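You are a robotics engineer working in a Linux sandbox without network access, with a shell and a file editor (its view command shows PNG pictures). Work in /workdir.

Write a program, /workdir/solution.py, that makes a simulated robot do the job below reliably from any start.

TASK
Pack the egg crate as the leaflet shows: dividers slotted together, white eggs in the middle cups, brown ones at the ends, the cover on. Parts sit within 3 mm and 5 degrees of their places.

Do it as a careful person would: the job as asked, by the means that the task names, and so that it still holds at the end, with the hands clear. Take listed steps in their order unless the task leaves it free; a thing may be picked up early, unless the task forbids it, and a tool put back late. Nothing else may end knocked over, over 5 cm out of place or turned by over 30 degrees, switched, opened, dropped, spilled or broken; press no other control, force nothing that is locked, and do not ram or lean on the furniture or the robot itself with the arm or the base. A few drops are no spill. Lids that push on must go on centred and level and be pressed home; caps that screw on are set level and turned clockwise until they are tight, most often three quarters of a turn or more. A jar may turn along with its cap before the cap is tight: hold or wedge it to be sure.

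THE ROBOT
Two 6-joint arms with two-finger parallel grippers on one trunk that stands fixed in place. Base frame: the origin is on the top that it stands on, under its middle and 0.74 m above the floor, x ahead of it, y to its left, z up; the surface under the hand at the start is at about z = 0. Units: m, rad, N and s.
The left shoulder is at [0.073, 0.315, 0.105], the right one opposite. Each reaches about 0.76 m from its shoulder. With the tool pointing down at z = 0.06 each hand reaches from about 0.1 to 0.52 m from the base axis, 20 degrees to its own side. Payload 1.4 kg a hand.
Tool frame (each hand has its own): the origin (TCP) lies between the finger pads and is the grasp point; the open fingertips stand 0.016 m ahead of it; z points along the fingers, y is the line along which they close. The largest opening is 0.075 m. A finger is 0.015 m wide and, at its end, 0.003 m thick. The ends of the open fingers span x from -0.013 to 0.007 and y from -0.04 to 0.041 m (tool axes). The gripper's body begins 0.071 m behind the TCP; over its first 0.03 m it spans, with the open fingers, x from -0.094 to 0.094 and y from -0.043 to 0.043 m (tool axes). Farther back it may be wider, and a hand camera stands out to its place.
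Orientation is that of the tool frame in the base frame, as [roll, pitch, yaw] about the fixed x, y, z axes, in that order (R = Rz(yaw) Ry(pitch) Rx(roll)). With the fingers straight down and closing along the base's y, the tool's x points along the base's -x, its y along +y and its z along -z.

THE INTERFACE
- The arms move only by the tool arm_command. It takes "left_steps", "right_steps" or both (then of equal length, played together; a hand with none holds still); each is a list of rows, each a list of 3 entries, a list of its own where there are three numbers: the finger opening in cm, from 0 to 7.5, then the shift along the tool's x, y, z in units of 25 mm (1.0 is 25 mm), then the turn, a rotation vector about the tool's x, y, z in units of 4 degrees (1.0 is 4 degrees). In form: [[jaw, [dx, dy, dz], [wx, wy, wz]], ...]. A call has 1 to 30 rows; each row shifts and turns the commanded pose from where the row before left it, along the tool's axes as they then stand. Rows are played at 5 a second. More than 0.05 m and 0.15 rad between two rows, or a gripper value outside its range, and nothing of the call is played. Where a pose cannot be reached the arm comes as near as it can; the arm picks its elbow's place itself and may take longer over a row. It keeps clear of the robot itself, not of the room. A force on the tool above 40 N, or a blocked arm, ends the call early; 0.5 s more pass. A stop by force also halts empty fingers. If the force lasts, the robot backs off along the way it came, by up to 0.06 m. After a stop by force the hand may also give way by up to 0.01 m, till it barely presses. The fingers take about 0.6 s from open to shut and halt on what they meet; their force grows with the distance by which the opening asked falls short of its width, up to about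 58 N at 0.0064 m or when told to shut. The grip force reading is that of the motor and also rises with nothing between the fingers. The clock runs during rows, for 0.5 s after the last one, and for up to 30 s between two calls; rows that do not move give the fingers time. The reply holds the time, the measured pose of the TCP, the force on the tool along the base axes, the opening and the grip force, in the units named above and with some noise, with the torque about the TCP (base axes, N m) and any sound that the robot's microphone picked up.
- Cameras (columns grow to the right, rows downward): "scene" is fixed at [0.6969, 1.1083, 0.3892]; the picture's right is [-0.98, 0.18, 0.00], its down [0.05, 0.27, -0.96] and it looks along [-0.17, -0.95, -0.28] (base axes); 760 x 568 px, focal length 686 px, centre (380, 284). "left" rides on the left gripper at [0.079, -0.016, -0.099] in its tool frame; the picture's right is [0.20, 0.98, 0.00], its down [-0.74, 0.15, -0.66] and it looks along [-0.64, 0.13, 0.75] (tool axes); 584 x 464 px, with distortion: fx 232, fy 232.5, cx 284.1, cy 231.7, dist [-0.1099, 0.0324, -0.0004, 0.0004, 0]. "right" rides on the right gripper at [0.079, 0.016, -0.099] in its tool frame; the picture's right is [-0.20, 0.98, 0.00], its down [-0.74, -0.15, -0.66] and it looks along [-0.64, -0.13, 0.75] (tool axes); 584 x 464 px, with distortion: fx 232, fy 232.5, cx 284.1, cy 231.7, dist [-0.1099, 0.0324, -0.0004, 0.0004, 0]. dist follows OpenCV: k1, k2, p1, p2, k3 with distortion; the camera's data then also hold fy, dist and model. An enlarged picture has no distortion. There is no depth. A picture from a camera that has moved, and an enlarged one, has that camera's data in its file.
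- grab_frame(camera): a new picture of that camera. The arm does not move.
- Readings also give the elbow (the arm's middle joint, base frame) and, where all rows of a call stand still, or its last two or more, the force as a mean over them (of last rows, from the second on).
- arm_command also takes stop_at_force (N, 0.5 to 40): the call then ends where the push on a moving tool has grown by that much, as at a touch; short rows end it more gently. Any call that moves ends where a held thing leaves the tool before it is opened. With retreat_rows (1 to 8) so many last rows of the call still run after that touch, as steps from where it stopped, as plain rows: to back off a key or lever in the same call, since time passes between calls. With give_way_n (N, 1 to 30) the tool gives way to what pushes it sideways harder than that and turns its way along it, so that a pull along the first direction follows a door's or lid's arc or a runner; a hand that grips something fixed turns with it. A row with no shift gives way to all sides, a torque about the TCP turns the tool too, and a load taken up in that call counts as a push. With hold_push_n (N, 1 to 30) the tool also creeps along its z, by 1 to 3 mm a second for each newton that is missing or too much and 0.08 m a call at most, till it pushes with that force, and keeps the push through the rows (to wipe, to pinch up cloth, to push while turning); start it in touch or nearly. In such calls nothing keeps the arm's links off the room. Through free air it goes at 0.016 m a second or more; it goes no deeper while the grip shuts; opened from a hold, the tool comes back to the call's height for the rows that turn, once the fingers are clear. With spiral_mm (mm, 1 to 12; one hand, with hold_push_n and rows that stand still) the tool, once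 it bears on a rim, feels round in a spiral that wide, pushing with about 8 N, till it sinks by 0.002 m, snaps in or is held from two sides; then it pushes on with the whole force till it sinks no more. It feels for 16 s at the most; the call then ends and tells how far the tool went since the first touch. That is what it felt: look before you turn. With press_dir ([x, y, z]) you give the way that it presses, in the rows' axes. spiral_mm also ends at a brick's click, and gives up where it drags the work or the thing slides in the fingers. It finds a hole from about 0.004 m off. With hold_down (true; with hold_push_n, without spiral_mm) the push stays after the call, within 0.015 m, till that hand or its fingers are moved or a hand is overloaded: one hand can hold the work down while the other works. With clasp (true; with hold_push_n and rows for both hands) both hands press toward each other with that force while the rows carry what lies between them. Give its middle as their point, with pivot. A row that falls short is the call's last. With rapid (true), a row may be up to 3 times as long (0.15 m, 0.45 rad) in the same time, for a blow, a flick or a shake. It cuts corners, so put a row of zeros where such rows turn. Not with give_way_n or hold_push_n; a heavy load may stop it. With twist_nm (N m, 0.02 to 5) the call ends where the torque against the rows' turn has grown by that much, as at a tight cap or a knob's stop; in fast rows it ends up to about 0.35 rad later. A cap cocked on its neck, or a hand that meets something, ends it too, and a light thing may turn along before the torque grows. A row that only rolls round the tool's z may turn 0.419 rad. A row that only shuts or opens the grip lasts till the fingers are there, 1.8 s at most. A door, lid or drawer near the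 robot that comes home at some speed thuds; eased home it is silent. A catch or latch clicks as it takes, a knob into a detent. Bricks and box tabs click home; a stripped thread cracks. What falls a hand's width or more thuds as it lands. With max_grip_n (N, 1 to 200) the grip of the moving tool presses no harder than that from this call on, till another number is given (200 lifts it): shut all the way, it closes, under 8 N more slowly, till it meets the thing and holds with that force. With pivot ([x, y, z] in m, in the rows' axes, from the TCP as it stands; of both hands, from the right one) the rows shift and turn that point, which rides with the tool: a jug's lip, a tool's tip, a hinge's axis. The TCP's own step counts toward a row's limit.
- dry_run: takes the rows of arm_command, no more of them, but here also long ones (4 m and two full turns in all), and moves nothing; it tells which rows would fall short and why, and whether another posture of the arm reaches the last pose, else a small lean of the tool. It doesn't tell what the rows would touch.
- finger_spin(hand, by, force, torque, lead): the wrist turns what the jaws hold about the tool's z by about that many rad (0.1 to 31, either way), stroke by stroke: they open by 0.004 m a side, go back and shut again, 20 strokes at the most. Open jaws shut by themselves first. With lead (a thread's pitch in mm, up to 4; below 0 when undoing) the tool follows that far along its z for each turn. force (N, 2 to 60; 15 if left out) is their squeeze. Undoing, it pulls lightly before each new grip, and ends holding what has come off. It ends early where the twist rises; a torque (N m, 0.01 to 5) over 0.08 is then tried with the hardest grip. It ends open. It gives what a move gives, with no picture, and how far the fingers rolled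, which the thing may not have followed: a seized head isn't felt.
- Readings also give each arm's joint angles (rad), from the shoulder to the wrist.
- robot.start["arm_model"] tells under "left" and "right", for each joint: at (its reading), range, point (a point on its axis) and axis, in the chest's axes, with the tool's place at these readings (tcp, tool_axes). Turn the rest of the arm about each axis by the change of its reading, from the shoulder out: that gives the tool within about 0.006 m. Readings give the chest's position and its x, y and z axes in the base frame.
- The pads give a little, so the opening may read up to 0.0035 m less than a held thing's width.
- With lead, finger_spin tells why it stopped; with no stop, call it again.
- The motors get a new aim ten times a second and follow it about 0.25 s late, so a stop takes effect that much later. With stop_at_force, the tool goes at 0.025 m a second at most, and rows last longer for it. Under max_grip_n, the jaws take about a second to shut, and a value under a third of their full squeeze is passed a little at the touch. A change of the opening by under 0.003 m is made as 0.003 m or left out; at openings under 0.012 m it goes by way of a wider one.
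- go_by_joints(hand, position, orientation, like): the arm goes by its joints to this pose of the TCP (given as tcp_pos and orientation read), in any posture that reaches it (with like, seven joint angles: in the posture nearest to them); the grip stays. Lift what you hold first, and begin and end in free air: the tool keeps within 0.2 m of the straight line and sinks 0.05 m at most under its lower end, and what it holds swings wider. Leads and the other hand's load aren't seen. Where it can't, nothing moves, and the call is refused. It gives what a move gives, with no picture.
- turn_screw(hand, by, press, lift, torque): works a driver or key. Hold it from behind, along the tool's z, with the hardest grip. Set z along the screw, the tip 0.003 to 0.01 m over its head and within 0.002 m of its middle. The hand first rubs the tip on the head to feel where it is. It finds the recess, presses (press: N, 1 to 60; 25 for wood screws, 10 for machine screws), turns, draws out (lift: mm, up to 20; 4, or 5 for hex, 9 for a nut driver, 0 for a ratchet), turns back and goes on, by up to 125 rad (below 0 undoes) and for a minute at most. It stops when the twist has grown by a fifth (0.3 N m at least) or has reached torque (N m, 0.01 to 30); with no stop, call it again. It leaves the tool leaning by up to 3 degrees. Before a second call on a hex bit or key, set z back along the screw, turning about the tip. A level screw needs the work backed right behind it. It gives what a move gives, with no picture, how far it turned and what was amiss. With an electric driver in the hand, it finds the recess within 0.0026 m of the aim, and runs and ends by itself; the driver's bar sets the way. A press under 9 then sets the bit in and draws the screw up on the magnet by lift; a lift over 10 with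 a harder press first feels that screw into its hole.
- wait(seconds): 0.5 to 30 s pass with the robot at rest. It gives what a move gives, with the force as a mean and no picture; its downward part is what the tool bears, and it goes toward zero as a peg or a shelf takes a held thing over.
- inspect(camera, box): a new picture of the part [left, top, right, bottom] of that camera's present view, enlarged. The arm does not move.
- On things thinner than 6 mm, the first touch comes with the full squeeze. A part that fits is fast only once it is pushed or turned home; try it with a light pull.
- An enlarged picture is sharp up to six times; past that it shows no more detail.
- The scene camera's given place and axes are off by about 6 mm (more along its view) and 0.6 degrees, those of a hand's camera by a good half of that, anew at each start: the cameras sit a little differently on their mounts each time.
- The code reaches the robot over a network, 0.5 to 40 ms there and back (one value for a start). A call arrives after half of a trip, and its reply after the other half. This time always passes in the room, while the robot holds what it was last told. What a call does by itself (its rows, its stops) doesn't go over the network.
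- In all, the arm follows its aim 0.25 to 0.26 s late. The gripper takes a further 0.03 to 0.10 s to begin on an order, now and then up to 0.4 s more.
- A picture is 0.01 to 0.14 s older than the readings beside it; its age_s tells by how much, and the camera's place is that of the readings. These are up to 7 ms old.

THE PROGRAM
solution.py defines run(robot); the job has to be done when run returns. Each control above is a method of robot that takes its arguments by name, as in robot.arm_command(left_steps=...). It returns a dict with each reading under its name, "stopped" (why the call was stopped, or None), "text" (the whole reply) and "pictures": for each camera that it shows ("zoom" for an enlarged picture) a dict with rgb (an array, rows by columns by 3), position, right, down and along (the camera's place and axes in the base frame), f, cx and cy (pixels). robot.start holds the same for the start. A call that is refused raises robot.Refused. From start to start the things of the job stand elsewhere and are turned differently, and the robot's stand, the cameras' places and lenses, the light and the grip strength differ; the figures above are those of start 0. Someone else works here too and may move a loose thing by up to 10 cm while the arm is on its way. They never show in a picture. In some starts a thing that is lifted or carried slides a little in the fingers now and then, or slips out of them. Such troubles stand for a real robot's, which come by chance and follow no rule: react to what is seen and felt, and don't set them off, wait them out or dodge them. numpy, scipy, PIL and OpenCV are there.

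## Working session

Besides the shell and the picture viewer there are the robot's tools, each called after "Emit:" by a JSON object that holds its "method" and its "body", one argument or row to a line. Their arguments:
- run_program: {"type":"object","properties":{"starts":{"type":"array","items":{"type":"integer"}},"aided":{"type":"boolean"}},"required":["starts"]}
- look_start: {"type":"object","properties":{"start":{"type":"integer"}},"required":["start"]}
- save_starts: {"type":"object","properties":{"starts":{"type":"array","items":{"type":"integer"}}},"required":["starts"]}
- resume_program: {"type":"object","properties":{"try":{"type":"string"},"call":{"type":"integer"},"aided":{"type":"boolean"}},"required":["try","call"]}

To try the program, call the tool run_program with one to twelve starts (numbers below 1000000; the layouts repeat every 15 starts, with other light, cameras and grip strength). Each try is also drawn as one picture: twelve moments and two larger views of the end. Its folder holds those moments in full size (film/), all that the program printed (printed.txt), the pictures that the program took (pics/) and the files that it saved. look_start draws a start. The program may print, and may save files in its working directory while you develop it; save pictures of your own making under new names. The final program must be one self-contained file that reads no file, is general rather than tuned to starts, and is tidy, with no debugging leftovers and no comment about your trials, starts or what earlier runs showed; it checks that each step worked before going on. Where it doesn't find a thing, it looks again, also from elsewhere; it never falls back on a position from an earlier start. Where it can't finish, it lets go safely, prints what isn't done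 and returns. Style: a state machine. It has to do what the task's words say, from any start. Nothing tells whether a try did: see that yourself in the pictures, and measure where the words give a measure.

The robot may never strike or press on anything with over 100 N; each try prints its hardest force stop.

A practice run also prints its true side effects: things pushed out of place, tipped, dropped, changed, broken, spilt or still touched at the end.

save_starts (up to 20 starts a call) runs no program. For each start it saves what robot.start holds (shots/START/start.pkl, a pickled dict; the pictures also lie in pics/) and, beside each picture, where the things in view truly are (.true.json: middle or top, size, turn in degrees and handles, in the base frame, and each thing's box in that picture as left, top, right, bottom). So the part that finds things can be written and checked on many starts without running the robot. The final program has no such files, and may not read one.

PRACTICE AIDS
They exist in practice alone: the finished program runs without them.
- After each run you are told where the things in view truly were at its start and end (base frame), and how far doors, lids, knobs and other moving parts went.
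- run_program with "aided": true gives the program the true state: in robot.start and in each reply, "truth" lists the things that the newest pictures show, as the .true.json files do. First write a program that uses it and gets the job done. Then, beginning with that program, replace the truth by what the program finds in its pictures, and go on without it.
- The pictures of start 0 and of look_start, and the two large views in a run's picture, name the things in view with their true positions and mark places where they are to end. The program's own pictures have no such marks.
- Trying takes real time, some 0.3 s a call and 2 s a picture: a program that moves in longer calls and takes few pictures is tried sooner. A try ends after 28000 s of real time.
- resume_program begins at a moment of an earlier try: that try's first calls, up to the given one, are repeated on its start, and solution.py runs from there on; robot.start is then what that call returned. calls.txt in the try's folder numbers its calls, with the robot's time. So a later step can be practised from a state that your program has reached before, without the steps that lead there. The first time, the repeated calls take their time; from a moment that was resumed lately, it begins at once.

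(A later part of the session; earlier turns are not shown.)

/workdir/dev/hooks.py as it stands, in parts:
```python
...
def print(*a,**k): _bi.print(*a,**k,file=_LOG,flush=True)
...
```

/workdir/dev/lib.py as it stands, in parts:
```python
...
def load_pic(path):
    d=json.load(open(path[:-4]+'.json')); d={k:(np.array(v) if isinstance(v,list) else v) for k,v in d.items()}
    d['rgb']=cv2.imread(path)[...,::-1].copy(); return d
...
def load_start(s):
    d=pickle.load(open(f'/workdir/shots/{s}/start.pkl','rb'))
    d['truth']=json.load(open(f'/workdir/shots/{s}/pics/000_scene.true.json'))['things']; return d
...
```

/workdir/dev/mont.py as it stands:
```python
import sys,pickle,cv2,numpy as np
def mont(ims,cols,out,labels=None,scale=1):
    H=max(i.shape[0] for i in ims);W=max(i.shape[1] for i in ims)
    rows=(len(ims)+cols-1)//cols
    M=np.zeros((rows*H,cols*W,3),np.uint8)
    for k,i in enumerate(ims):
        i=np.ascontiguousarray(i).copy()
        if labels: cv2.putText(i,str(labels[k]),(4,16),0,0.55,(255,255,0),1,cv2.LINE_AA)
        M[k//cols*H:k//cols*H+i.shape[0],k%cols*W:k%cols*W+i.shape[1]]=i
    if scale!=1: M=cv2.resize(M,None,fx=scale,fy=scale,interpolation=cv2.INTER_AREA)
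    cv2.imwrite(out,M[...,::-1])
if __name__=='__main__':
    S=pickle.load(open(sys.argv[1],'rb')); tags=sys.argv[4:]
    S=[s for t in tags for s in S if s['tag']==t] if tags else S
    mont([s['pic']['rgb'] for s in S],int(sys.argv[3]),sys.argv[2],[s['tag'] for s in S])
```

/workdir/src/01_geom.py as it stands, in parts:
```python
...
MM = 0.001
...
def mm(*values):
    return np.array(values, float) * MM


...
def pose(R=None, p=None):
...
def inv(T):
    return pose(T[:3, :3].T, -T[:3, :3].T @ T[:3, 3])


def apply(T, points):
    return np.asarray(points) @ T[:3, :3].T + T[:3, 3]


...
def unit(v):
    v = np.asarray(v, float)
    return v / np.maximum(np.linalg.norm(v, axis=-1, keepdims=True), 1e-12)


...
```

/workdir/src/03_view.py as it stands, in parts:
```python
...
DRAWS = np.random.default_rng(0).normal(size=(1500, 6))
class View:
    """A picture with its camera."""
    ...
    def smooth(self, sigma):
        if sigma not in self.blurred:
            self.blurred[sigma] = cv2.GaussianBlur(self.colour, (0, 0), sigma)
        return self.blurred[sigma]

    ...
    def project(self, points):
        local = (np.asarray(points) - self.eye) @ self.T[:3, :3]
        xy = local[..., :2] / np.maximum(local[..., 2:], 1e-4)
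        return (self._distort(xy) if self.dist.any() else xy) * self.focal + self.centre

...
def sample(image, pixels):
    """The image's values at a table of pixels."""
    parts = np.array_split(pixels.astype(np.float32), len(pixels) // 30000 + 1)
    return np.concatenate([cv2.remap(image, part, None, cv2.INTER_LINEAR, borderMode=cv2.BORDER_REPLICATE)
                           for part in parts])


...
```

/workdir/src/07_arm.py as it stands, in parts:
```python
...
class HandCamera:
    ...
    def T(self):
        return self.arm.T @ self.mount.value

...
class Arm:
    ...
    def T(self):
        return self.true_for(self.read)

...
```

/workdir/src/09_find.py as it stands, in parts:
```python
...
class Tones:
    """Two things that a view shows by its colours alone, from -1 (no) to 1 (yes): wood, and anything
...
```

Emit:
{"method": "run_program", "body": {
  "starts": [76,77,78,79,81,82,83,84,85,87,88,89]
}}

```text
start 76: the program ran to its end; ended at 491 s after 378 calls; force stops 0; side effects: none; picture: runs/070_start76/film.png
truly, at the start (base frame, m): egg crate middle [0.403, 0.153, 0.014], turned -126.0 degrees; long divider middle [0.583, 0.435, 0.019], turned -135.0 degrees; short divider middle [0.52, 0.499, 0.019], turned -135.0 degrees; short divider middle [0.552, 0.467, 0.019], turned -135.0 degrees; brown hen egg middle [0.211, 0.015, 0.038], turned -135.0 degrees; white hen egg middle [0.267, 0.07, 0.038], turned -135.0 degrees; brown hen egg middle [0.156, -0.04, 0.038], turned -135.0 degrees; brown hen egg middle [0.211, 0.125, 0.038], turned -135.0 degrees; white hen egg middle [0.101, 0.015, 0.038], turned -135.0 degrees; brown hen egg middle [0.156, 0.07, 0.038], turned -135.0 degrees; crate cover middle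 [0.758, 0.305, 0.047], turned 93.0 degrees; leaflet middle [0.516, -0.074, 0.133], turned -126.0 degrees
truly, at the end (base frame, m): egg crate middle [0.403, 0.153, 0.014], turned -126.0 degrees; long divider middle [0.404, 0.153, 0.024], turned -126.0 degrees; short divider middle [0.422, 0.176, 0.024], turned 144.0 degrees; short divider middle [0.386, 0.128, 0.024], turned 143.0 degrees; brown hen egg middle [0.415, 0.219, 0.041], turned -67.0 degrees; white hen egg middle [0.379, 0.171, 0.041], turned -79.0 degrees; brown hen egg middle [0.463, 0.183, 0.041], turned -51.0 degrees; brown hen egg middle [0.343, 0.122, 0.041], turned -67.0 degrees; white hen egg middle [0.427, 0.135, 0.041], turned 24.0 degrees; brown hen egg middle [0.392, 0.087, 0.041], turned -47.0 degrees; crate cover middle [0.403, 0.152, 0.058], turned 54.0 degrees; leaflet middle [0.516, -0.074, 0.133], turned -126.0 degrees
Setback: the left arm stopped: stopped in row 6 (left hand): the held thing left the tool; the commanded pose is now the measured one.
The crate is packed.

start 77: the program ran to its end; ended at 406 s after 347 calls; force stops 0; side effects: none; picture: runs/070_start77/film.png
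truly, at the start (base frame, m): egg crate middle [0.405, 0.184, 0.014], turned -94.0 degrees; long divider middle [0.583, 0.364, 0.019], turned -135.0 degrees; short divider middle [0.52, 0.428, 0.019], turned -135.0 degrees; short divider middle [0.552, 0.396, 0.019], turned -135.0 degrees; brown hen egg middle [0.211, -0.056, 0.038], turned -135.0 degrees; white hen egg middle [0.267, -0.001, 0.038], turned -135.0 degrees; brown hen egg middle [0.156, -0.111, 0.038], turned -135.0 degrees; brown hen egg middle [0.211, 0.054, 0.038], turned -135.0 degrees; white hen egg middle [0.101, -0.056, 0.038], turned -135.0 degrees; brown hen egg middle [0.156, -0.001, 0.038], turned -135.0 degrees; crate cover middle [0.778, 0.288, 0.047], turned -179.0 degrees; leaflet middle [0.57, -0.136, 0.133], turned -134.0 degrees
truly, at the end (base frame, m): egg crate middle [0.405, 0.184, 0.014], turned -94.0 degrees; long divider middle [0.404, 0.184, 0.024], turned 86.0 degrees; short divider middle [0.402, 0.154, 0.024], turned 176.0 degrees; short divider middle [0.407, 0.213, 0.024], turned 176.0 degrees; brown hen egg middle [0.43, 0.122, 0.041], turned -124.0 degrees; white hen egg middle [0.375, 0.186, 0.041], turned -124.0 degrees; brown hen egg middle [0.439, 0.241, 0.041], turned -109.0 degrees; brown hen egg middle [0.379, 0.246, 0.041], turned -125.0 degrees; white hen egg middle [0.435, 0.182, 0.041], turned -109.0 degrees; brown hen egg middle [0.371, 0.126, 0.041], turned -109.0 degrees; crate cover middle [0.404, 0.184, 0.058], turned 86.0 degrees; leaflet middle [0.57, -0.136, 0.133], turned -134.0 degrees
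The crate is packed.

start 78: the program ran to its end; ended at 486 s after 378 calls; force stops 0; side effects: none; picture: runs/070_start78/film.png
truly, at the start (base frame, m): egg crate middle [0.463, 0.164, 0.014], turned 70.0 degrees; long divider middle [0.583, 0.435, 0.019], turned -135.0 degrees; short divider middle [0.52, 0.499, 0.019], turned -135.0 degrees; short divider middle [0.552, 0.467, 0.019], turned -135.0 degrees; brown hen egg middle [0.211, 0.015, 0.038], turned -135.0 degrees; white hen egg middle [0.267, 0.07, 0.038], turned -135.0 degrees; brown hen egg middle [0.03, -0.159, 0.021], turned -45.0 degrees; brown hen egg middle [0.211, 0.125, 0.038], turned -135.0 degrees; white hen egg middle [0.101, 0.015, 0.038], turned -135.0 degrees; brown hen egg middle [0.156, 0.07, 0.038], turned -135.0 degrees; crate cover middle [0.803, 0.331, 0.047], turned 13.0 degrees; leaflet middle [0.544, -0.077, 0.133], turned -135.0 degrees
truly, at the end (base frame, m): egg crate middle [0.463, 0.164, 0.014], turned 70.0 degrees; long divider middle [0.463, 0.164, 0.024], turned -110.0 degrees; short divider middle [0.473, 0.192, 0.024], turned 160.0 degrees; short divider middle [0.453, 0.135, 0.024], turned 160.0 degrees; brown hen egg middle [0.455, 0.23, 0.041], turned -140.0 degrees; white hen egg middle [0.435, 0.175, 0.041], turned -66.0 degrees; brown hen egg middle [0.47, 0.097, 0.041], turned -54.0 degrees; brown hen egg middle [0.414, 0.118, 0.041], turned -65.0 degrees; white hen egg middle [0.491, 0.154, 0.041], turned -35.0 degrees; brown hen egg middle [0.512, 0.21, 0.041], turned -50.0 degrees; crate cover middle [0.463, 0.163, 0.058], turned 70.0 degrees; leaflet middle [0.544, -0.077, 0.133], turned -135.0 degrees
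The crate is packed.

start 79: the program ran to its end; ended at 494 s after 391 calls; force stops 0; side effects: none; picture: runs/070_start79/film.png
truly, at the start (base frame, m): egg crate middle [0.391, 0.246, 0.014], turned -112.0 degrees; long divider middle [0.583, 0.435, 0.019], turned -135.0 degrees; short divider middle [0.52, 0.499, 0.019], turned -135.0 degrees; short divider middle [0.552, 0.467, 0.019], turned -135.0 degrees; brown hen egg middle [0.211, 0.015, 0.038], turned -135.0 degrees; white hen egg middle [0.267, 0.07, 0.038], turned -135.0 degrees; brown hen egg middle [0.156, -0.04, 0.038], turned -135.0 degrees; brown hen egg middle [0.211, 0.125, 0.038], turned -135.0 degrees; white hen egg middle [0.101, 0.015, 0.038], turned -135.0 degrees; brown hen egg middle [0.156, 0.07, 0.038], turned -135.0 degrees; crate cover middle [0.747, 0.358, 0.047], turned -147.0 degrees; leaflet middle [0.499, -0.087, 0.133], turned -138.0 degrees
truly, at the end (base frame, m): egg crate middle [0.391, 0.246, 0.014], turned -112.0 degrees; long divider middle [0.391, 0.246, 0.024], turned -112.0 degrees; short divider middle [0.402, 0.273, 0.024], turned 158.0 degrees; short divider middle [0.38, 0.217, 0.024], turned 158.0 degrees; brown hen egg middle [0.386, 0.312, 0.041], turned -142.0 degrees; white hen egg middle [0.363, 0.257, 0.041], turned -64.0 degrees; brown hen egg middle [0.397, 0.179, 0.041], turned -36.0 degrees; brown hen egg middle [0.341, 0.201, 0.041], turned -65.0 degrees; white hen egg middle [0.419, 0.235, 0.041], turned 35.0 degrees; brown hen egg middle [0.441, 0.29, 0.041], turned -36.0 degrees; crate cover middle [0.39, 0.245, 0.058], turned -112.0 degrees; leaflet middle [0.499, -0.087, 0.133], turned -138.0 degrees
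The brown one doesn't sit well.
The crate is packed.

start 81: the program ran to its end; ended at 492 s after 384 calls; force stops 0; side effects: none; picture: runs/070_start81/film.png
truly, at the start (base frame, m): egg crate middle [0.451, 0.149, 0.014], turned 54.0 degrees; long divider middle [0.583, 0.435, 0.019], turned -135.0 degrees; short divider middle [0.52, 0.499, 0.019], turned -135.0 degrees; short divider middle [0.552, 0.467, 0.019], turned -135.0 degrees; brown hen egg middle [0.211, 0.015, 0.038], turned -135.0 degrees; white hen egg middle [0.267, 0.07, 0.038], turned -135.0 degrees; brown hen egg middle [0.156, -0.04, 0.038], turned -135.0 degrees; brown hen egg middle [0.264, 0.327, 0.028], turned 132.0 degrees; white hen egg middle [0.101, 0.015, 0.038], turned -135.0 degrees; brown hen egg middle [0.156, 0.07, 0.038], turned -135.0 degrees; crate cover middle [0.735, 0.329, 0.047], turned -61.0 degrees; leaflet middle [0.507, -0.114, 0.133], turned -133.0 degrees
truly, at the end (base frame, m): egg crate middle [0.451, 0.149, 0.014], turned 54.0 degrees; long divider middle [0.451, 0.149, 0.024], turned -126.0 degrees; short divider middle [0.468, 0.173, 0.024], turned 144.0 degrees; short divider middle [0.433, 0.125, 0.024], turned 144.0 degrees; brown hen egg middle [0.462, 0.215, 0.041], turned -159.0 degrees; white hen egg middle [0.427, 0.167, 0.041], turned -81.0 degrees; brown hen egg middle [0.44, 0.082, 0.041], turned -49.0 degrees; brown hen egg middle [0.391, 0.118, 0.041], turned 104.0 degrees; white hen egg middle [0.475, 0.131, 0.041], turned 41.0 degrees; brown hen egg middle [0.511, 0.18, 0.041], turned -50.0 degrees; crate cover middle [0.45, 0.148, 0.058], turned -126.0 degrees; leaflet middle [0.507, -0.114, 0.133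], turned -133.0 degrees
The crate is packed.

start 82: the program ran to its end; ended at 467 s after 366 calls; force stops 0; side effects: none; picture: runs/070_start82/film.png
truly, at the start (base frame, m): egg crate middle [0.435, 0.182, 0.014], turned 41.0 degrees; long divider middle [0.583, 0.364, 0.019], turned -135.0 degrees; short divider middle [0.52, 0.428, 0.019], turned -135.0 degrees; short divider middle [0.552, 0.396, 0.019], turned -135.0 degrees; brown hen egg middle [0.211, -0.056, 0.038], turned -135.0 degrees; white hen egg middle [0.267, -0.001, 0.038], turned -135.0 degrees; brown hen egg middle [0.156, -0.111, 0.038], turned -135.0 degrees; brown hen egg middle [0.211, 0.054, 0.038], turned -135.0 degrees; white hen egg middle [0.101, -0.056, 0.038], turned -135.0 degrees; brown hen egg middle [0.156, -0.001, 0.038], turned -135.0 degrees; crate cover middle [0.774, 0.342, 0.047], turned 122.0 degrees; leaflet middle [0.524, -0.142, 0.133], turned -131.0 degrees
truly, at the end (base frame, m): egg crate middle [0.435, 0.182, 0.014], turned 41.0 degrees; long divider middle [0.435, 0.182, 0.024], turned -139.0 degrees; short divider middle [0.457, 0.202, 0.024], turned 131.0 degrees; short divider middle [0.412, 0.162, 0.024], turned 131.0 degrees; brown hen egg middle [0.409, 0.12, 0.041], turned -79.0 degrees; white hen egg middle [0.415, 0.205, 0.041], turned -94.0 degrees; brown hen egg middle [0.5, 0.198, 0.041], turned -62.0 degrees; brown hen egg middle [0.37, 0.165, 0.041], turned -79.0 degrees; white hen egg middle [0.455, 0.159, 0.041], turned -63.0 degrees; brown hen egg middle [0.461, 0.244, 0.041], turned -81.0 degrees; crate cover middle [0.434, 0.181, 0.058], turned 41.0 degrees; leaflet middle [0.524, -0.142, 0.133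], turned -131.0 degrees
Setback: the left arm stopped: stopped in row 8 (left hand): the held thing left the tool; the commanded pose is now the measured one.
Setback: things have moved.
The crate is packed.

start 83: the program ran to its end; ended at 593 s after 450 calls; force stops 0; side effects: none; picture: runs/070_start83/film.png
truly, at the start (base frame, m): egg crate middle [0.277, 0.104, 0.014], turned 13.0 degrees; long divider middle [0.305, 0.32, 0.019], turned -90.0 degrees; short divider middle [0.215, 0.32, 0.019], turned -90.0 degrees; short divider middle [0.26, 0.32, 0.019], turned -90.0 degrees; brown hen egg middle [0.499, -0.245, 0.022], turned 99.0 degrees; white hen egg middle [0.339, -0.162, 0.038], turned -90.0 degrees; brown hen egg middle [0.251, -0.388, 0.021], turned -91.0 degrees; brown hen egg middle [0.261, -0.162, 0.038], turned -90.0 degrees; white hen egg middle [0.261, -0.318, 0.038], turned -90.0 degrees; brown hen egg middle [0.261, -0.24, 0.038], turned -90.0 degrees; crate cover middle [0.465, 0.387, 0.047], turned 133.0 degrees; leaflet middle [0.618, -0.171, 0.133], turned -93.0 degrees
truly, at the end (base frame, m): egg crate middle [0.277, 0.104, 0.014], turned 13.0 degrees; long divider middle [0.277, 0.104, 0.024], turned -167.0 degrees; short divider middle [0.306, 0.111, 0.024], turned 103.0 degrees; short divider middle [0.248, 0.097, 0.024], turned 103.0 degrees; brown hen egg middle [0.329, 0.147, 0.041], turned 91.0 degrees; white hen egg middle [0.27, 0.133, 0.041], turned -62.0 degrees; brown hen egg middle [0.342, 0.088, 0.041], turned 48.0 degrees; brown hen egg middle [0.212, 0.119, 0.041], turned -62.0 degrees; white hen egg middle [0.284, 0.075, 0.041], turned -1.0 degrees; brown hen egg middle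 [0.226, 0.061, 0.041], turned -18.0 degrees; crate cover middle [0.277, 0.103, 0.058], turned -167.0 degrees; leaflet middle [0.618, -0.171, 0.133], turned -93.0 degrees
The brown one doesn't sit well.
The crate is packed.

start 84: the program ran to its end; ended at 524 s after 409 calls; force stops 0; side effects: none; picture: runs/070_start84/film.png
truly, at the start (base frame, m): egg crate middle [0.428, 0.185, 0.014], turned -59.0 degrees; long divider middle [0.583, 0.364, 0.019], turned -135.0 degrees; short divider middle [0.52, 0.428, 0.019], turned -135.0 degrees; short divider middle [0.552, 0.396, 0.019], turned -135.0 degrees; brown hen egg middle [0.211, -0.056, 0.038], turned -135.0 degrees; white hen egg middle [0.267, -0.001, 0.038], turned -135.0 degrees; brown hen egg middle [0.156, -0.111, 0.038], turned -135.0 degrees; brown hen egg middle [0.332, 0.161, 0.023], turned -90.0 degrees; white hen egg middle [0.101, -0.056, 0.038], turned -135.0 degrees; brown hen egg middle [0.156, -0.001, 0.038], turned -135.0 degrees; crate cover middle [0.734, 0.197, 0.047], turned 47.0 degrees; leaflet middle [0.527, -0.087, 0.133], turned -136.0 degrees
truly, at the end (base frame, m): egg crate middle [0.428, 0.185, 0.014], turned -59.0 degrees; long divider middle [0.427, 0.186, 0.024], turned 121.0 degrees; short divider middle [0.443, 0.16, 0.024], turned -149.0 degrees; short divider middle [0.412, 0.211, 0.024], turned -148.0 degrees; brown hen egg middle [0.422, 0.252, 0.041], turned -89.0 degrees; white hen egg middle [0.402, 0.17, 0.041], turned -89.0 degrees; brown hen egg middle [0.433, 0.118, 0.041], turned -73.0 degrees; brown hen egg middle [0.485, 0.15, 0.041], turned 124.0 degrees; white hen egg middle [0.453, 0.201, 0.041], turned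 -73.0 degrees; brown hen egg middle [0.371, 0.221, 0.041], turned -73.0 degrees; crate cover middle [0.428, 0.185, 0.058], turned -59.0 degrees
Setback: the grip on the short one failed.
The crate is packed.

start 85: the program ran to its end; ended at 687 s after 506 calls; force stops 0; side effects: none; picture: runs/070_start85/film.png
truly, at the start (base frame, m): egg crate middle [0.49, 0.213, 0.014], turned 150.0 degrees; long divider middle [0.619, 0.4, 0.019], turned -135.0 degrees; short divider middle [0.555, 0.463, 0.019], turned -135.0 degrees; short divider middle [0.587, 0.431, 0.019], turned -135.0 degrees; brown hen egg middle [0.247, -0.021, 0.038], turned -135.0 degrees; white hen egg middle [0.302, 0.035, 0.038], turned -135.0 degrees; brown hen egg middle [0.195, -0.168, 0.021], turned -12.0 degrees; brown hen egg middle [0.247, 0.09, 0.038], turned -135.0 degrees; white hen egg middle [0.136, -0.021, 0.038], turned -135.0 degrees; brown hen egg middle [0.192, 0.035, 0.038], turned -135.0 degrees; crate cover middle [0.819, 0.236, 0.047], turned -84.0 degrees; leaflet middle [0.495, -0.159, 0.133], turned -143.0 degrees
truly, at the end (base frame, m): egg crate middle [0.49, 0.213, 0.014], turned 150.0 degrees; long divider middle [0.49, 0.213, 0.024], turned 150.0 degrees; short divider middle [0.516, 0.198, 0.024], turned -120.0 degrees; short divider middle [0.465, 0.228, 0.024], turned -120.0 degrees; brown hen egg middle [0.526, 0.156, 0.041], turned -60.0 degrees; white hen egg middle [0.475, 0.187, 0.041], turned -75.0 degrees; brown hen egg middle [0.557, 0.208, 0.041], turned -169.0 degrees; brown hen egg middle [0.423, 0.217, 0.041], turned -75.0 degrees; white hen egg middle [0.505, 0.239, 0.041], turned -44.0 degrees; brown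 hen egg middle [0.453, 0.269, 0.041], turned -150.0 degrees; crate cover middle [0.489, 0.213, 0.058], turned 150.0 degrees; leaflet middle [0.495, -0.159, 0.133], turned -143.0 degrees
Setback: things have moved.
The crate is packed.

start 87: the program ran to its end; ended at 519 s after 409 calls; force stops 0; side effects: none; picture: runs/070_start87/film.png
truly, at the start (base frame, m): egg crate middle [0.487, 0.18, 0.014], turned 22.0 degrees; long divider middle [0.583, 0.435, 0.019], turned -135.0 degrees; short divider middle [0.52, 0.499, 0.019], turned -135.0 degrees; short divider middle [0.552, 0.467, 0.019], turned -135.0 degrees; brown hen egg middle [0.211, 0.015, 0.038], turned -135.0 degrees; white hen egg middle [0.267, 0.07, 0.038], turned -135.0 degrees; brown hen egg middle [0.116, -0.125, 0.028], turned -101.0 degrees; brown hen egg middle [0.211, 0.125, 0.038], turned -135.0 degrees; white hen egg middle [0.101, 0.015, 0.038], turned -135.0 degrees; brown hen egg middle [0.156, 0.07, 0.038], turned -135.0 degrees; crate cover middle [0.719, 0.362, 0.047], turned 87.0 degrees; leaflet middle [0.558, -0.073, 0.133], turned -134.0 degrees
truly, at the end (base frame, m): egg crate middle [0.487, 0.18, 0.014], turned 22.0 degrees; long divider middle [0.487, 0.18, 0.024], turned -158.0 degrees; short divider middle [0.514, 0.191, 0.024], turned 112.0 degrees; short divider middle [0.459, 0.168, 0.024], turned 112.0 degrees; brown hen egg middle [0.554, 0.175, 0.041], turned -98.0 degrees; white hen egg middle [0.498, 0.152, 0.041], turned -113.0 degrees; brown hen egg middle [0.42, 0.185, 0.041], turned -94.0 degrees; brown hen egg middle [0.442, 0.13, 0.041], turned -127.0 degrees; white hen egg middle [0.475, 0.208, 0.041], turned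 8.0 degrees; brown hen egg middle [0.531, 0.23, 0.041], turned -83.0 degrees; crate cover middle [0.485, 0.181, 0.058], turned 22.0 degrees
Setback: the long one doesn't go in.
The crate is packed.

start 88: the program ran to its end; ended at 1578 s after 968 calls; force stops 0; side effects: none; picture: runs/070_start88/film.png
truly, at the start (base frame, m): egg crate middle [0.329, 0.21, 0.014], turned 101.0 degrees; long divider middle [0.583, 0.364, 0.019], turned -135.0 degrees; short divider middle [0.52, 0.428, 0.019], turned -135.0 degrees; short divider middle [0.552, 0.396, 0.019], turned -135.0 degrees; brown hen egg middle [0.211, -0.056, 0.038], turned -135.0 degrees; white hen egg middle [0.267, -0.001, 0.038], turned -135.0 degrees; brown hen egg middle [0.253, -0.202, 0.028], turned -48.0 degrees; brown hen egg middle [0.211, 0.054, 0.038], turned -135.0 degrees; white hen egg middle [0.101, -0.056, 0.038], turned -135.0 degrees; brown hen egg middle [0.156, -0.001, 0.038], turned -135.0 degrees; crate cover middle [0.724, 0.17, 0.047], turned -125.0 degrees; leaflet middle [0.522, -0.124, 0.133], turned -135.0 degrees
truly, at the end (base frame, m): egg crate middle [0.329, 0.21, 0.014], turned 101.0 degrees; long divider middle [0.329, 0.21, 0.024], turned 101.0 degrees; short divider middle [0.334, 0.18, 0.024], turned -169.0 degrees; short divider middle [0.324, 0.239, 0.024], turned -169.0 degrees; brown hen egg middle [0.37, 0.157, 0.041], turned -94.0 degrees; white hen egg middle [0.299, 0.204, 0.041], turned -110.0 degrees; brown hen egg middle [0.253, -0.202, 0.028], turned -48.0 degrees; brown hen egg middle [0.288, 0.263, 0.041], turned -109.0 degrees; white hen egg middle [0.347, 0.274, 0.041], turned -79.0 degrees; brown hen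 egg middle [0.311, 0.146, 0.041], turned -3.0 degrees; crate cover middle [0.724, 0.17, 0.047], turned -125.0 degrees
Setback: no white one can be brought to its place.
Setback: no white one can be brought to its place.
Setback: no white one can be brought to its place.
Not done: white, cover not in place.

start 89: the program ran to its end; ended at 649 s after 484 calls; force stops 0; side effects: none; picture: runs/070_start89/film.png
truly, at the start (base frame, m): egg crate middle [0.357, 0.267, 0.014], turned -80.0 degrees; long divider middle [0.583, 0.435, 0.019], turned -135.0 degrees; short divider middle [0.52, 0.499, 0.019], turned -135.0 degrees; short divider middle [0.552, 0.467, 0.019], turned -135.0 degrees; brown hen egg middle [0.211, 0.015, 0.038], turned -135.0 degrees; white hen egg middle [0.267, 0.07, 0.038], turned -135.0 degrees; brown hen egg middle [0.0, -0.13, 0.021], turned -144.0 degrees; brown hen egg middle [0.244, 0.185, 0.021], turned 23.0 degrees; white hen egg middle [0.101, 0.015, 0.038], turned -135.0 degrees; brown hen egg middle [0.156, 0.07, 0.038], turned -135.0 degrees; crate cover middle [0.752, 0.213, 0.047], turned 165.0 degrees; leaflet middle [0.48, -0.094, 0.133], turned -134.0 degrees
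truly, at the end (base frame, m): egg crate middle [0.357, 0.267, 0.014], turned -80.0 degrees; long divider middle [0.357, 0.267, 0.024], turned 100.0 degrees; short divider middle [0.362, 0.237, 0.024], turned -170.0 degrees; short divider middle [0.352, 0.297, 0.024], turned -170.0 degrees; brown hen egg middle [0.317, 0.321, 0.041], turned -110.0 degrees; white hen egg middle [0.328, 0.262, 0.041], turned -125.0 degrees; brown hen egg middle [0.376, 0.332, 0.041], turned 138.0 degrees; brown hen egg middle [0.338, 0.203, 0.041], turned -24.0 degrees; white hen egg middle [0.387, 0.273, 0.041], turned 10.0 degrees; brown hen egg middle [0.398, 0.213, 0.041], turned -94.0 degrees; crate cover middle [0.356, 0.266, 0.058], turned 100.0 degrees; leaflet middle [0.48, -0.094, 0.133], turned -134.0 degrees
The crate is packed.
```

```bash
cd /workdir && ls runs/070_start88/pics | grep png | head -40 | tr '\n' ' '; python3 - <<'E'
import sys,glob; sys.path.insert(0,'dev')
from mont import mont
import cv2
F=sorted(glob.glob('runs/070_start88/pics/*.png'))[:20]
F=[f for f in F if not f.endswith('000_left.png')][:16]
ims=[cv2.resize(cv2.imread(f)[...,::-1],(480,370)) for f in F]
mont(ims,4,'/tmp/m88.png',[f.split('/')[-1] for f in F])
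E
cat src/09_find.py; grep -n "def smooth" -B22 -A10 src/03_view.py
```

```text
000_left.png 000_right.png 000_scene.png 001_scene.png 002_zoom.png 003_zoom.png 004_zoom.png 005_zoom.png 006_zoom.png 008_zoom.png 009_zoom.png 015_left.png 019_left.png 025_right.png 029_left.png 033_right.png 037_right.png 038_zoom.png 040_zoom.png 041_zoom.png 045_right.png 048_left.png 053_left.png 057_left.png 060_left.png 064_left.png 069_left.png 070_zoom.png 074_left.png 077_left.png 081_left.png 082_zoom.png 084_zoom.png 085_zoom.png 086_zoom.png 090_left.png 091_zoom.png 095_left.png 1003_left.png 1008_right.png 

# ---------------------------------------------------------------- finding things anywhere

WOODEN = (WOOD, FLOOR, TEAK, HANDLE)
UNSEEN = -0.3


def table_points(spacing):
    """A grid over the table within reach of the arms."""
    points = np.array([(x, y, 0) for x in np.arange(-0.25, 1.0, spacing) for y in np.arange(-0.9, 1.1, spacing)])
    return points[np.min([np.linalg.norm(points - shoulder(side), axis=1) for side in SIDES.values()], 0) < 0.9]


class Tones:
    """Two things that a view shows by its colours alone, from -1 (no) to 1 (yes): wood, and anything
    bright that isn't the table. Where known bodies stand, both say little; only brown shows before white paper."""

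    def __init__(self, view, known):
        u, v = np.meshgrid(np.arange(1, view.width, 3), np.arange(1, view.height, 3))
        rays = view.rays(np.c_[u.ravel(), v.ravel()])
        dist, _, surface, index = cast_all(known, view.eye, rays)
        leaflet = [k for k, body in enumerate(known) if body.shape is SHAPES["leaflet"]]
        paper = np.isin(index, leaflet) & (surface == PAPER)
        taken = np.dstack([np.isfinite(dist).reshape(u.shape), (np.isfinite(dist) & ~paper).reshape(u.shape)])
        taken = cv2.resize(taken.astype(np.uint8), (view.width, view.height), interpolation=cv2.INTER_NEAREST)
        self.free, plain = np.moveaxis(cv2.dilate(taken, np.ones((5, 5))) == 0, -1, 0)
        colour = view.smooth(0.7)
        ground = view.project(table_points(30 * MM))
        ground = np.round(ground[view.inside(ground)]).astype(int)
        seen = colour[ground[:, 1], ground[:, 0]] if len(ground) else COLOURS[:1]
        cool = seen[:, 1] + seen[:, 2]
        self.view, self.table = view, np.median(seen[cool <= np.quantile(cool, 0.35)], axis=0)
        self.warmth, light = (colour - self.table)[..., 1:].sum(2), colour[..., 0] - self.table[0]
        solid = np.minimum((self.warmth - 0.2) / 0.08, (light + 0.65) / 0.15)
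        tones = np.clip(np.dstack([(self.warmth - 0.65) / 0.15, solid]), -1, 1)
        self.image = np.where(self.free[..., None], tones, UNSEEN).astype(np.float32)
        self.image[plain & ~self.free, 1] = np.maximum(tones[plain & ~self.free, 0], UNSEEN)

    def at(self, points):
        pixels = self.view.project(points)
        return np.where(self.view.inside(pixels, 0)[..., None], sample(self.image, pixels), UNSEEN)

    def shell(self, kind, points):
        """How much these points over a wooden thing show the colour of such an egg rather than that of the wood."""
        pixels = self.view.project(points)
        colours, warmth = sample(self.view.smooth(1.0), pixels), sample(self.warmth, pixels)
        shown = self.view.inside(pixels) * sample(self.free.astype(np.float32), pixels)
        wood = colours[(shown > 0.5) & (warmth > 0.68)]
        if len(wood) < 500:
            return 0 * shown
        light, red, green = np.moveaxis(colours - np.median(wood, axis=0), -1, 0)
        tones = {"brown": (red - green / 4 - 0.055) / 0.04, "white": np.minimum(-red - green - 0.3, light + 0.1) / 0.1}
        return np.clip(np.minimum(tones[kind], (warmth - 0.15) / 0.08), -1, 1) * shown

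    def bare(self, points):
        """Which of these points show as bare table."""
        pixels = self.view.project(points)
        plain = (self.free & (np.abs(self.warmth) < 0.18)).astype(np.float32)
        return self.view.inside(pixels) & (sample(plain, pixels) > 0.5)


@functools.lru_cache(maxsize=2000)
def pattern(shape, azimuth, elevation):
    """Points on and just around a shape as seen from one side, with weights for their tones."""
    middle = (shape.corners.min(0) + shape.corners.max(0)) / 2
    axes = turn(Z * azimuth) @ turn(-Y * elevation)
    eye, span = middle + 0.6 * axes[:, 0], np.abs((shape.corners - middle) @ axes).max(0)
    pitch = np.clip(math.sqrt(span[1] * span[2]) / 6, 7 * MM, 18 * MM)
    a, b = np.meshgrid(*(np.arange(-half - 1.5 * pitch, half + 2 * pitch, pitch) for half in span[1:]))
    rays = unit(middle + a.reshape(-1, 1) * axes[:, 1] + b.reshape(-1, 1) * axes[:, 2] - eye)
    dist, _, surface = shape.cast(eye, rays)
    hit = np.isfinite(dist)
    egg, paper = isinstance(shape, EggShape), hit & (surface == PAPER)
    on = hit & (np.isin(surface, WOODEN) | egg)
    near = cv2.dilate((hit & ~paper).reshape(a.shape).astype(np.uint8), np.ones((3, 3))).ravel() > 0
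    around = near & (~hit | paper)
    wanted = np.where(paper[:, None], (-1, 0.3), (0, -1) if egg else (-0.65, -0.35))
    weights = np.outer(on, (not egg, egg)) / max(on.sum(), 20) + around[:, None] * wanted / max(around.sum(), 20)
    return (eye + rays * np.where(hit, dist, 0.6)[:, None])[on | around], weights[on | around] / 2


def likely_poses(tones, shape, z, azimuths, spacing, least):
    """Upright poses at which the shape's outline agrees best with the tones, the best first."""
    view = tones.view
    places = table_points(spacing) + Z * z
    middle = Z * (shape.corners[:, 2].min() + shape.corners[:, 2].max()) / 2
    size = np.ptp(shape.corners[:, 0]) / 4
    probes = places[:, None] + middle + size * np.array([0 * X, X, -X, Y, -Y, -Z / 2])
    places = places[(tones.at(probes)[..., int(isinstance(shape, EggShape))] > 0).sum(1) >= 2]
    toward = view.eye - places - middle
    bearing = np.arctan2(toward[:, 1], toward[:, 0])
    level = np.round(np.arcsin(unit(toward)[:, 2]) / (12 * DEG)).clip(1, 7)
    scores = np.zeros((len(places), len(azimuths)))
    for step, (k, azimuth) in itertools.product(set(level), enumerate(azimuths)):
        points, weights = pattern(shape, azimuth, step * 12 * DEG)
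        for part in np.array_split(np.flatnonzero(level == step), len(places) // 20000 + 1):
            if len(part) and len(points):
                turned = points @ turn(np.outer(bearing[part] - azimuth, Z)).swapaxes(1, 2)
                scores[part, k] = (tones.at(turned + places[part, None]) * weights).sum((1, 2))
    found = []
    for i, k in zip(*np.unravel_index(np.argsort(-scores, axis=None)[:600], scores.shape)):
        T = flat(*places[i, :2], bearing[i] - azimuths[k], z)
        if scores[i, k] > least and all(np.linalg.norm(T[:3, 3] - U[:3, 3]) > 1.5 * size or abs(math.remainder(
                yaw_of(T) - yaw_of(U), azimuths[-1] + azimuths[0])) > 0.6 for _, U in found):
            found.append((scores[i, k], T))
    return found
6-
7-
8-class View:
9-    """A picture with its camera."""
10-
11-    def __init__(self, picture):
12-        self.rgb = np.asarray(picture["rgb"])
13-        self.height, self.width = self.rgb.shape[:2]
14-        axes = np.column_stack([picture["right"], picture["down"], picture["along"]])
15-        self.T = pose(Rotation.from_matrix(axes).as_matrix(), picture["position"])
16-        self.focal = np.array([picture["f"], picture.get("fy", picture["f"])])
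17-        self.centre = np.array([picture["cx"], picture["cy"]]) - 0.5
18-        self.dist = np.array(picture.get("dist", np.zeros(5)), float)
19-        log = np.log(self.rgb.astype(np.float32) + 16)
20-        self.colour = np.dstack([log.mean(2), log[..., 0] - log[..., 1], log[..., 1] - log[..., 2]])
21-        self.blurred = {}
22-        self.camera = None
23-
24-    @property
25-    def eye(self):
26-        return self.T[:3, 3]
27-
28:    def smooth(self, sigma):
29-        if sigma not in self.blurred:
30-            self.blurred[sigma] = cv2.GaussianBlur(self.colour, (0, 0), sigma)
31-        return self.blurred[sigma]
32-
33-    def _distort(self, xy):
34-        k1, k2, p1, p2, k3 = self.dist
35-        x, y = xy[..., 0], xy[..., 1]
36-        rr = np.minimum(x * x + y * y, 4.0)
37-        gain = 1 + rr * (k1 + rr * (k2 + rr * k3))
38-        return np.stack([x * gain + 2 * p1 * x * y + p2 * (rr + 2 * x * x),
```

View /tmp/m88.png

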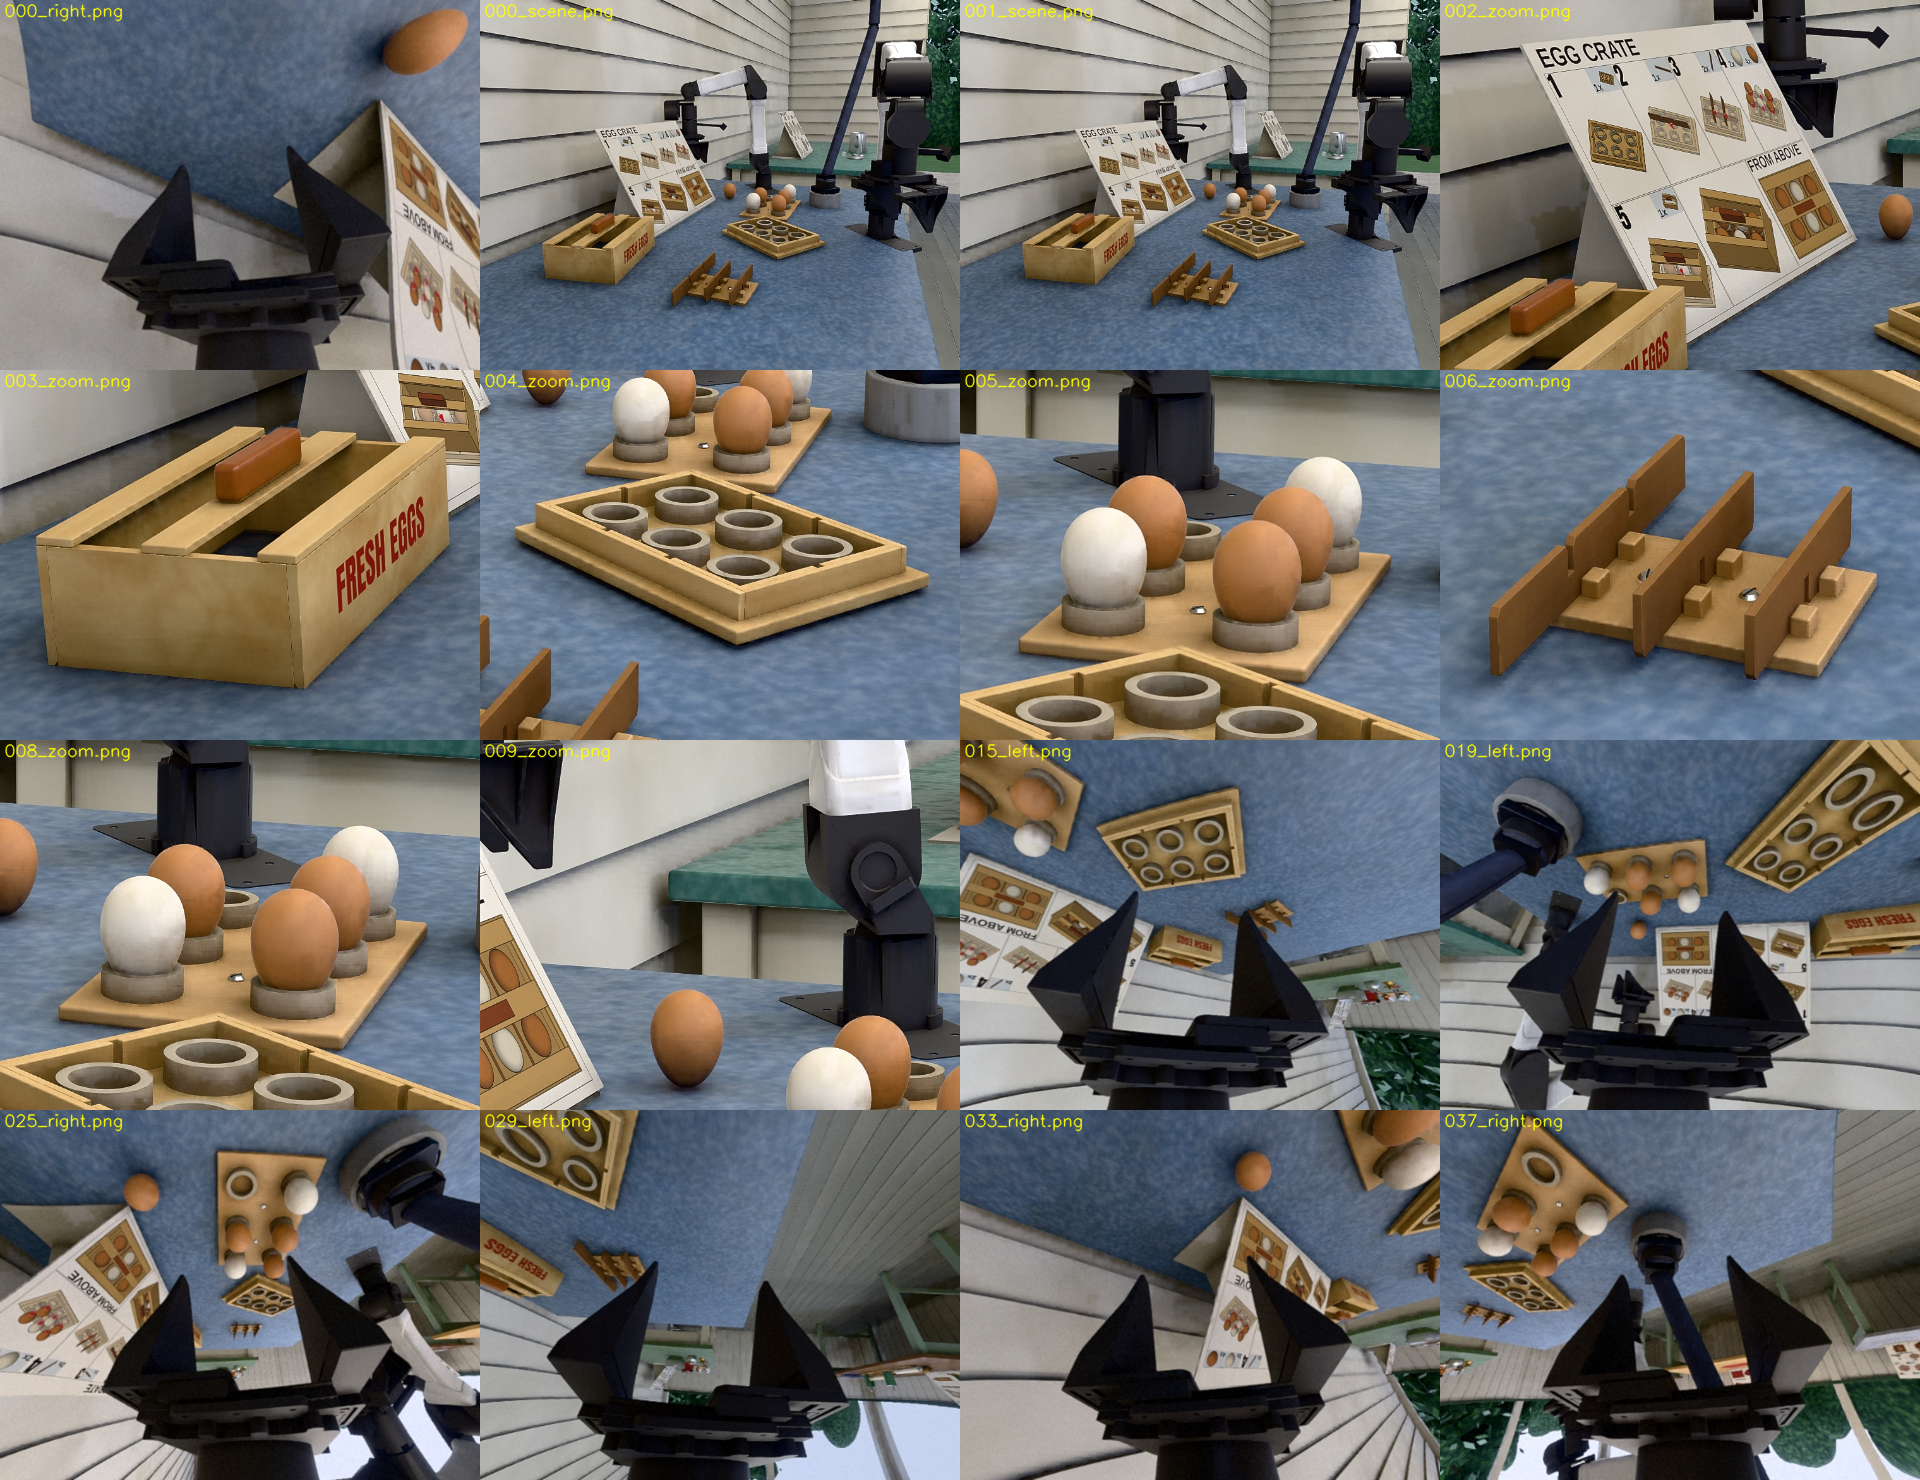

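```bash
cd /workdir && cat > dev/t29.py <<'E'
exec(open('/workdir/dev/lib.py').read())
# held eggs in hand pictures: absolute warmth
rows=[]
for run in sorted(glob.glob('/workdir/runs/07[0]_start*')+glob.glob('/workdir/runs/066_start*')):
    vals={'left':[],'right':[]}
    for f in sorted(glob.glob(run+'/pics/*_left.png')+glob.glob(run+'/pics/*_right.png')):
        side='left' if 'left' in f else 'right'
        pic=load_pic(f); v=View(pic); s=1 if side=='left' else -1
        M=pose(np.column_stack([unit(np.array([.2*s,.98,0])),unit(np.array([-.74,.15*s,-.66])),unit(np.array([-.64,.13*s,.75]))]),np.array([.079,-.016*s,-.099]))
        p=apply(v.T@inv(M),mm(-3.5,0,8))
        ring=lambda r: sample(v.smooth(1.0),v.project(p+np.cross(unit(p-v.eye),unit(DRAWS[:60,:3]))*r)[None])[0]
        a=ring(9*MM); w=a[:,1:].sum(1)
        d=unit(np.cross(unit(p-v.eye),unit(DRAWS[:60,:3])))
        # fingers on both sides
        fy=(v.T@inv(M))[:3,1]
        side_px=sample(v.smooth(1.0),v.project(np.array([p+fy*k*26*MM-(v.T@inv(M))[:3,2]*18*MM for k in(-1,1)]))[None])[0]
        if w.std()<0.09 and a[:,0].std()<0.2 and side_px[:,0].max()<4.3 and np.median(w)>-0.2 and a[:,0].mean()>4.4:
            vals[side].append(round(float(np.median(w)),2))
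    print(run[-11:],{k:sorted(x) for k,x in vals.items()},flush=True)
E
cd /tmp && time python3 /workdir/dev/t29.py 2>&1 | sed 's/, / /g' | cut -c1-330
cat > /workdir/dev/t30.py <<'E'
exec(open('/workdir/dev/lib.py').read())
import os
out={}
for n in sorted(int(x) for x in os.listdir('/workdir/shots') if x.isdigit()):
    d=load_start(n); v=View(d['pictures']['scene']); t=Tones(v,[])
    E=[e for e in d['truth'] if 'hen' in e['name']]
    for e in E:
        p=np.array(e['centre'])
        if any(o is not e and np.linalg.norm(np.array(o['centre'])-v.eye)<np.linalg.norm(p-v.eye) and np.linalg.norm(v.project(np.array(o['centre']))-v.project(p))<26*v.focal[0]/np.linalg.norm(p-v.eye)/600 for o in E): continue
        box=e.get('box'); px=np.array([[(box[0]+box[2])/2,(box[1]+box[3])/2-2]])
        c=sample(v.smooth(1.0),px[None])[0][0]
        out.setdefault(e['name'][:5],[]).append((round(float(c[1:].sum()),2),round(float((c-t.table)[1:].sum()),2)))
for k,x in out.items():
    x=np.array(x); print(k,len(x),np.quantile(x,[0,.05,.25,.5,.75,.95,1],axis=0).T)
E
python3 /workdir/dev/t30.py
```

```text
066_start66 {'left': [0.15 0.15 0.16 0.17 0.17 0.19 0.2 0.22 0.77 0.77 0.78 0.8 0.82 0.89] 'right': []}
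066_start67 {'left': [-0.19 0.17 0.18 0.19 0.19 0.19 0.2 0.78 0.8 0.8 0.83] 'right': []}
066_start68 {'left': [0.59 0.59 0.61 0.64] 'right': [0.06 0.06 0.06 0.07 0.08 0.09 0.64 0.65 0.65 0.66 0.68 0.73 0.73 0.94 0.95 0.96]}
066_start69 {'left': [0.07 0.1 0.12 0.12 0.12 0.12 0.12 0.72 0.73 0.73 0.74 0.75 0.77 0.77 0.79 0.8 0.8] 'right': []}
066_start70 {'left': [-0.19 -0.14 0.15 0.19 0.21 0.22 0.23 0.23 0.24 0.24 0.24 0.84 0.89 0.89 0.89] 'right': []}
066_start71 {'left': [0.03] 'right': []}
066_start72 {'left': [0.11 0.11 0.11 0.13 0.13 0.16 0.74 0.8 0.81 0.84] 'right': []}
066_start73 {'left': [0.1 0.12 0.13 0.13 0.13 0.14 0.14 0.15 0.79 0.8 0.83] 'right': [0.92]}
066_start74 {'left': [0.05 0.09 0.09 0.1 0.11 0.11 0.16 0.71 0.73 0.75 0.75 0.77 0.8 0.85 0.94] 'right': []}
066_start75 {'left': [0.1 0.15 0.15 0.16 0.16 0.72 0.73 0.75] 'right': []}
070_start76 {'left': [0.18 0.19 0.21 0.23 0.23 0.23 0.25 0.27 0.28 0.85 0.86 0.88 0.88 0.95 0.95 0.98 0.99 1.0 1.0 1.02 1.04] 'right': []}
070_start77 {'left': [0.13 0.13 0.13 0.13 0.13 0.14 0.14 0.15 0.15 0.74 0.74 0.74 0.74 0.74 0.75 0.76 0.77 0.77 0.78 0.79 0.8] 'right': []}
070_start78 {'left': [0.05 0.09 0.09 0.1 0.1 0.14 0.15 0.15 0.15 0.72 0.73 0.75 0.77 0.8] 'right': [0.69 0.82]}
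070_start79 {'left': [-0.17 0.21 0.24 0.24 0.26 0.26 0.27 0.78 0.78 0.83 0.84 0.85 0.85] 'right': []}
070_start81 {'left': [-0.16 0.22 0.74 0.76 0.78 0.8] 'right': []}
070_start82 {'left': [0.09 0.12 0.14 0.14 0.14 0.15 0.15 0.83 0.85 0.86 0.89 0.92 0.93 0.94 0.95 0.95 0.97 0.97 0.98] 'right': []}
070_start83 {'left': [0.18 0.19 0.21 0.84 0.84 0.86 0.89 0.91 1.02 1.06] 'right': [-0.04 0.21 0.23 0.23 0.23 0.82 0.83 0.85 0.86 0.87 0.89 0.9 0.9 0.91 0.92 0.92 0.94 0.96 1.01]}
070_start84 {'left': [-0.2 0.12 0.12 0.13 0.15 0.15 0.15 0.15 0.15 0.8 0.82 0.82 0.84] 'right': []}
070_start85 {'left': [-0.13 0.17 0.17 0.2 0.23 0.26 0.26 0.27 0.27 0.85 0.87 0.89 0.9 0.91 0.93 1.12] 'right': []}
070_start87 {'left': [0.05 0.09 0.09 0.09 0.09 0.1 0.12 0.66 0.71 0.79] 'right': []}
070_start88 {'left': [0.01 0.02 0.02 0.03 0.03 0.03 0.04 0.68 0.69 0.69 0.71 0.71 0.71 0.72 0.99] 'right': []}
070_start89 {'left': [0.11 0.15 0.15 0.15 0.16 0.16 0.17 0.23 0.23 0.9] 'right': []}
white 37 [[-0.03   0.016  0.12   0.15   0.21   0.284  0.32 ]
 [ 0.33   0.364  0.4    0.43   0.46   0.49   0.51 ]]
brown 78 [[0.42  0.534 0.712 0.83  0.938 1.121 1.3  ]
 [0.81  0.893 0.99  1.07  1.218 1.32  1.57 ]]
real	0m35.751s
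user	0m33.336s
sys	0m0.694s
```

```bash
cd /workdir && grep -n "class Thing" -A50 src/06_map.py; grep -n "def sample" -A10 src/03_view.py; grep -n "DRAWS =" src/*.py; grep -n "COLOURS" -A3 src/02_shape.py | head -20
```

```text
82:class Thing:
83-    """A part of the scene. Its estimate is its pose on its `holder`: the table, another thing or a hand."""
84-
85-    def __init__(self, chart, name):
86-        self.chart, self.name, self.holder, self.place = chart, name, Table, None
87-        self.found, self.fallen = False, False
88-        self.estimate = chart.add(np.eye(4), np.eye(6))
89-
90-    @property
91-    def shape(self):
92-        return SHAPES[self.name]
93-
94-    @property
95-    def known(self):
96-        return self.found and self.holder.known
97-
98-    @property
99-    def offset(self):
100-        return self.estimate.value
101-
102-    @property
103-    def T(self):
104-        return self.holder.T @ self.offset
105-
106-    @property
107-    def estimates(self):
108-        return [self.estimate, *self.holder.estimates]
109-
110-    @property
111-    def at(self):
112-        return self.T[:3, 3]
113-
114-    def body(self):
115-        return Body(self.shape, self.T)
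116-
117-    def put(self, holder, T, doubt, place=None):
118-        """Starts afresh from pose T on that holder, with the doubt along the holder's axes."""
119-        self.holder, self.estimate.value, self.place, self.found = holder, T, place, True
120-        self.chart.fade(self.estimate, 0, doubt)
121-
122-    def lose(self):
123-        """It has slipped out of a hand; all that is known is where that was."""
124-        self.put(Table, self.T, np.eye(6))
125-        self.found, self.fallen = False, True
126-
127-    def loosen(self, doubt):
128-        """Adds doubt given along the base axes."""
129-        self.chart.fade(self.estimate, 1, turned(doubt, self.holder.T[:3, :3].T))
130-
131-
132-class SceneCamera:
66:def sample(image, pixels):
67-    """The image's values at a table of pixels."""
68-    parts = np.array_split(pixels.astype(np.float32), len(pixels) // 30000 + 1)
69-    return np.concatenate([cv2.remap(image, part, None, cv2.INTER_LINEAR, borderMode=cv2.BORDER_REPLICATE)
70-                           for part in parts])
71-
72-
73-class Edges:
74-    """The edge points of a body that a view should show, with the colour step expected across each."""
75-
76-    def __init__(self, view, body, others=(), side=1.3, least=0.12):
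src/03_view.py:5:DRAWS = np.random.default_rng(0).normal(size=(1500, 6))
6:COLOURS = np.array([[4.65, -0.18, -0.16], [5.00, 0.20, 0.45], [4.50, 0.30, 0.75], [5.05, 0.05, 0.10],
7-                    [4.35, 0.42, 0.60], [4.50, 0.62, 0.50], [4.75, 0.38, 0.48], [5.25, 0.04, 0.08],
8-                    [5.20, 0.05, 0.08], [3.90, 0.03, 0.00]])
9-
```

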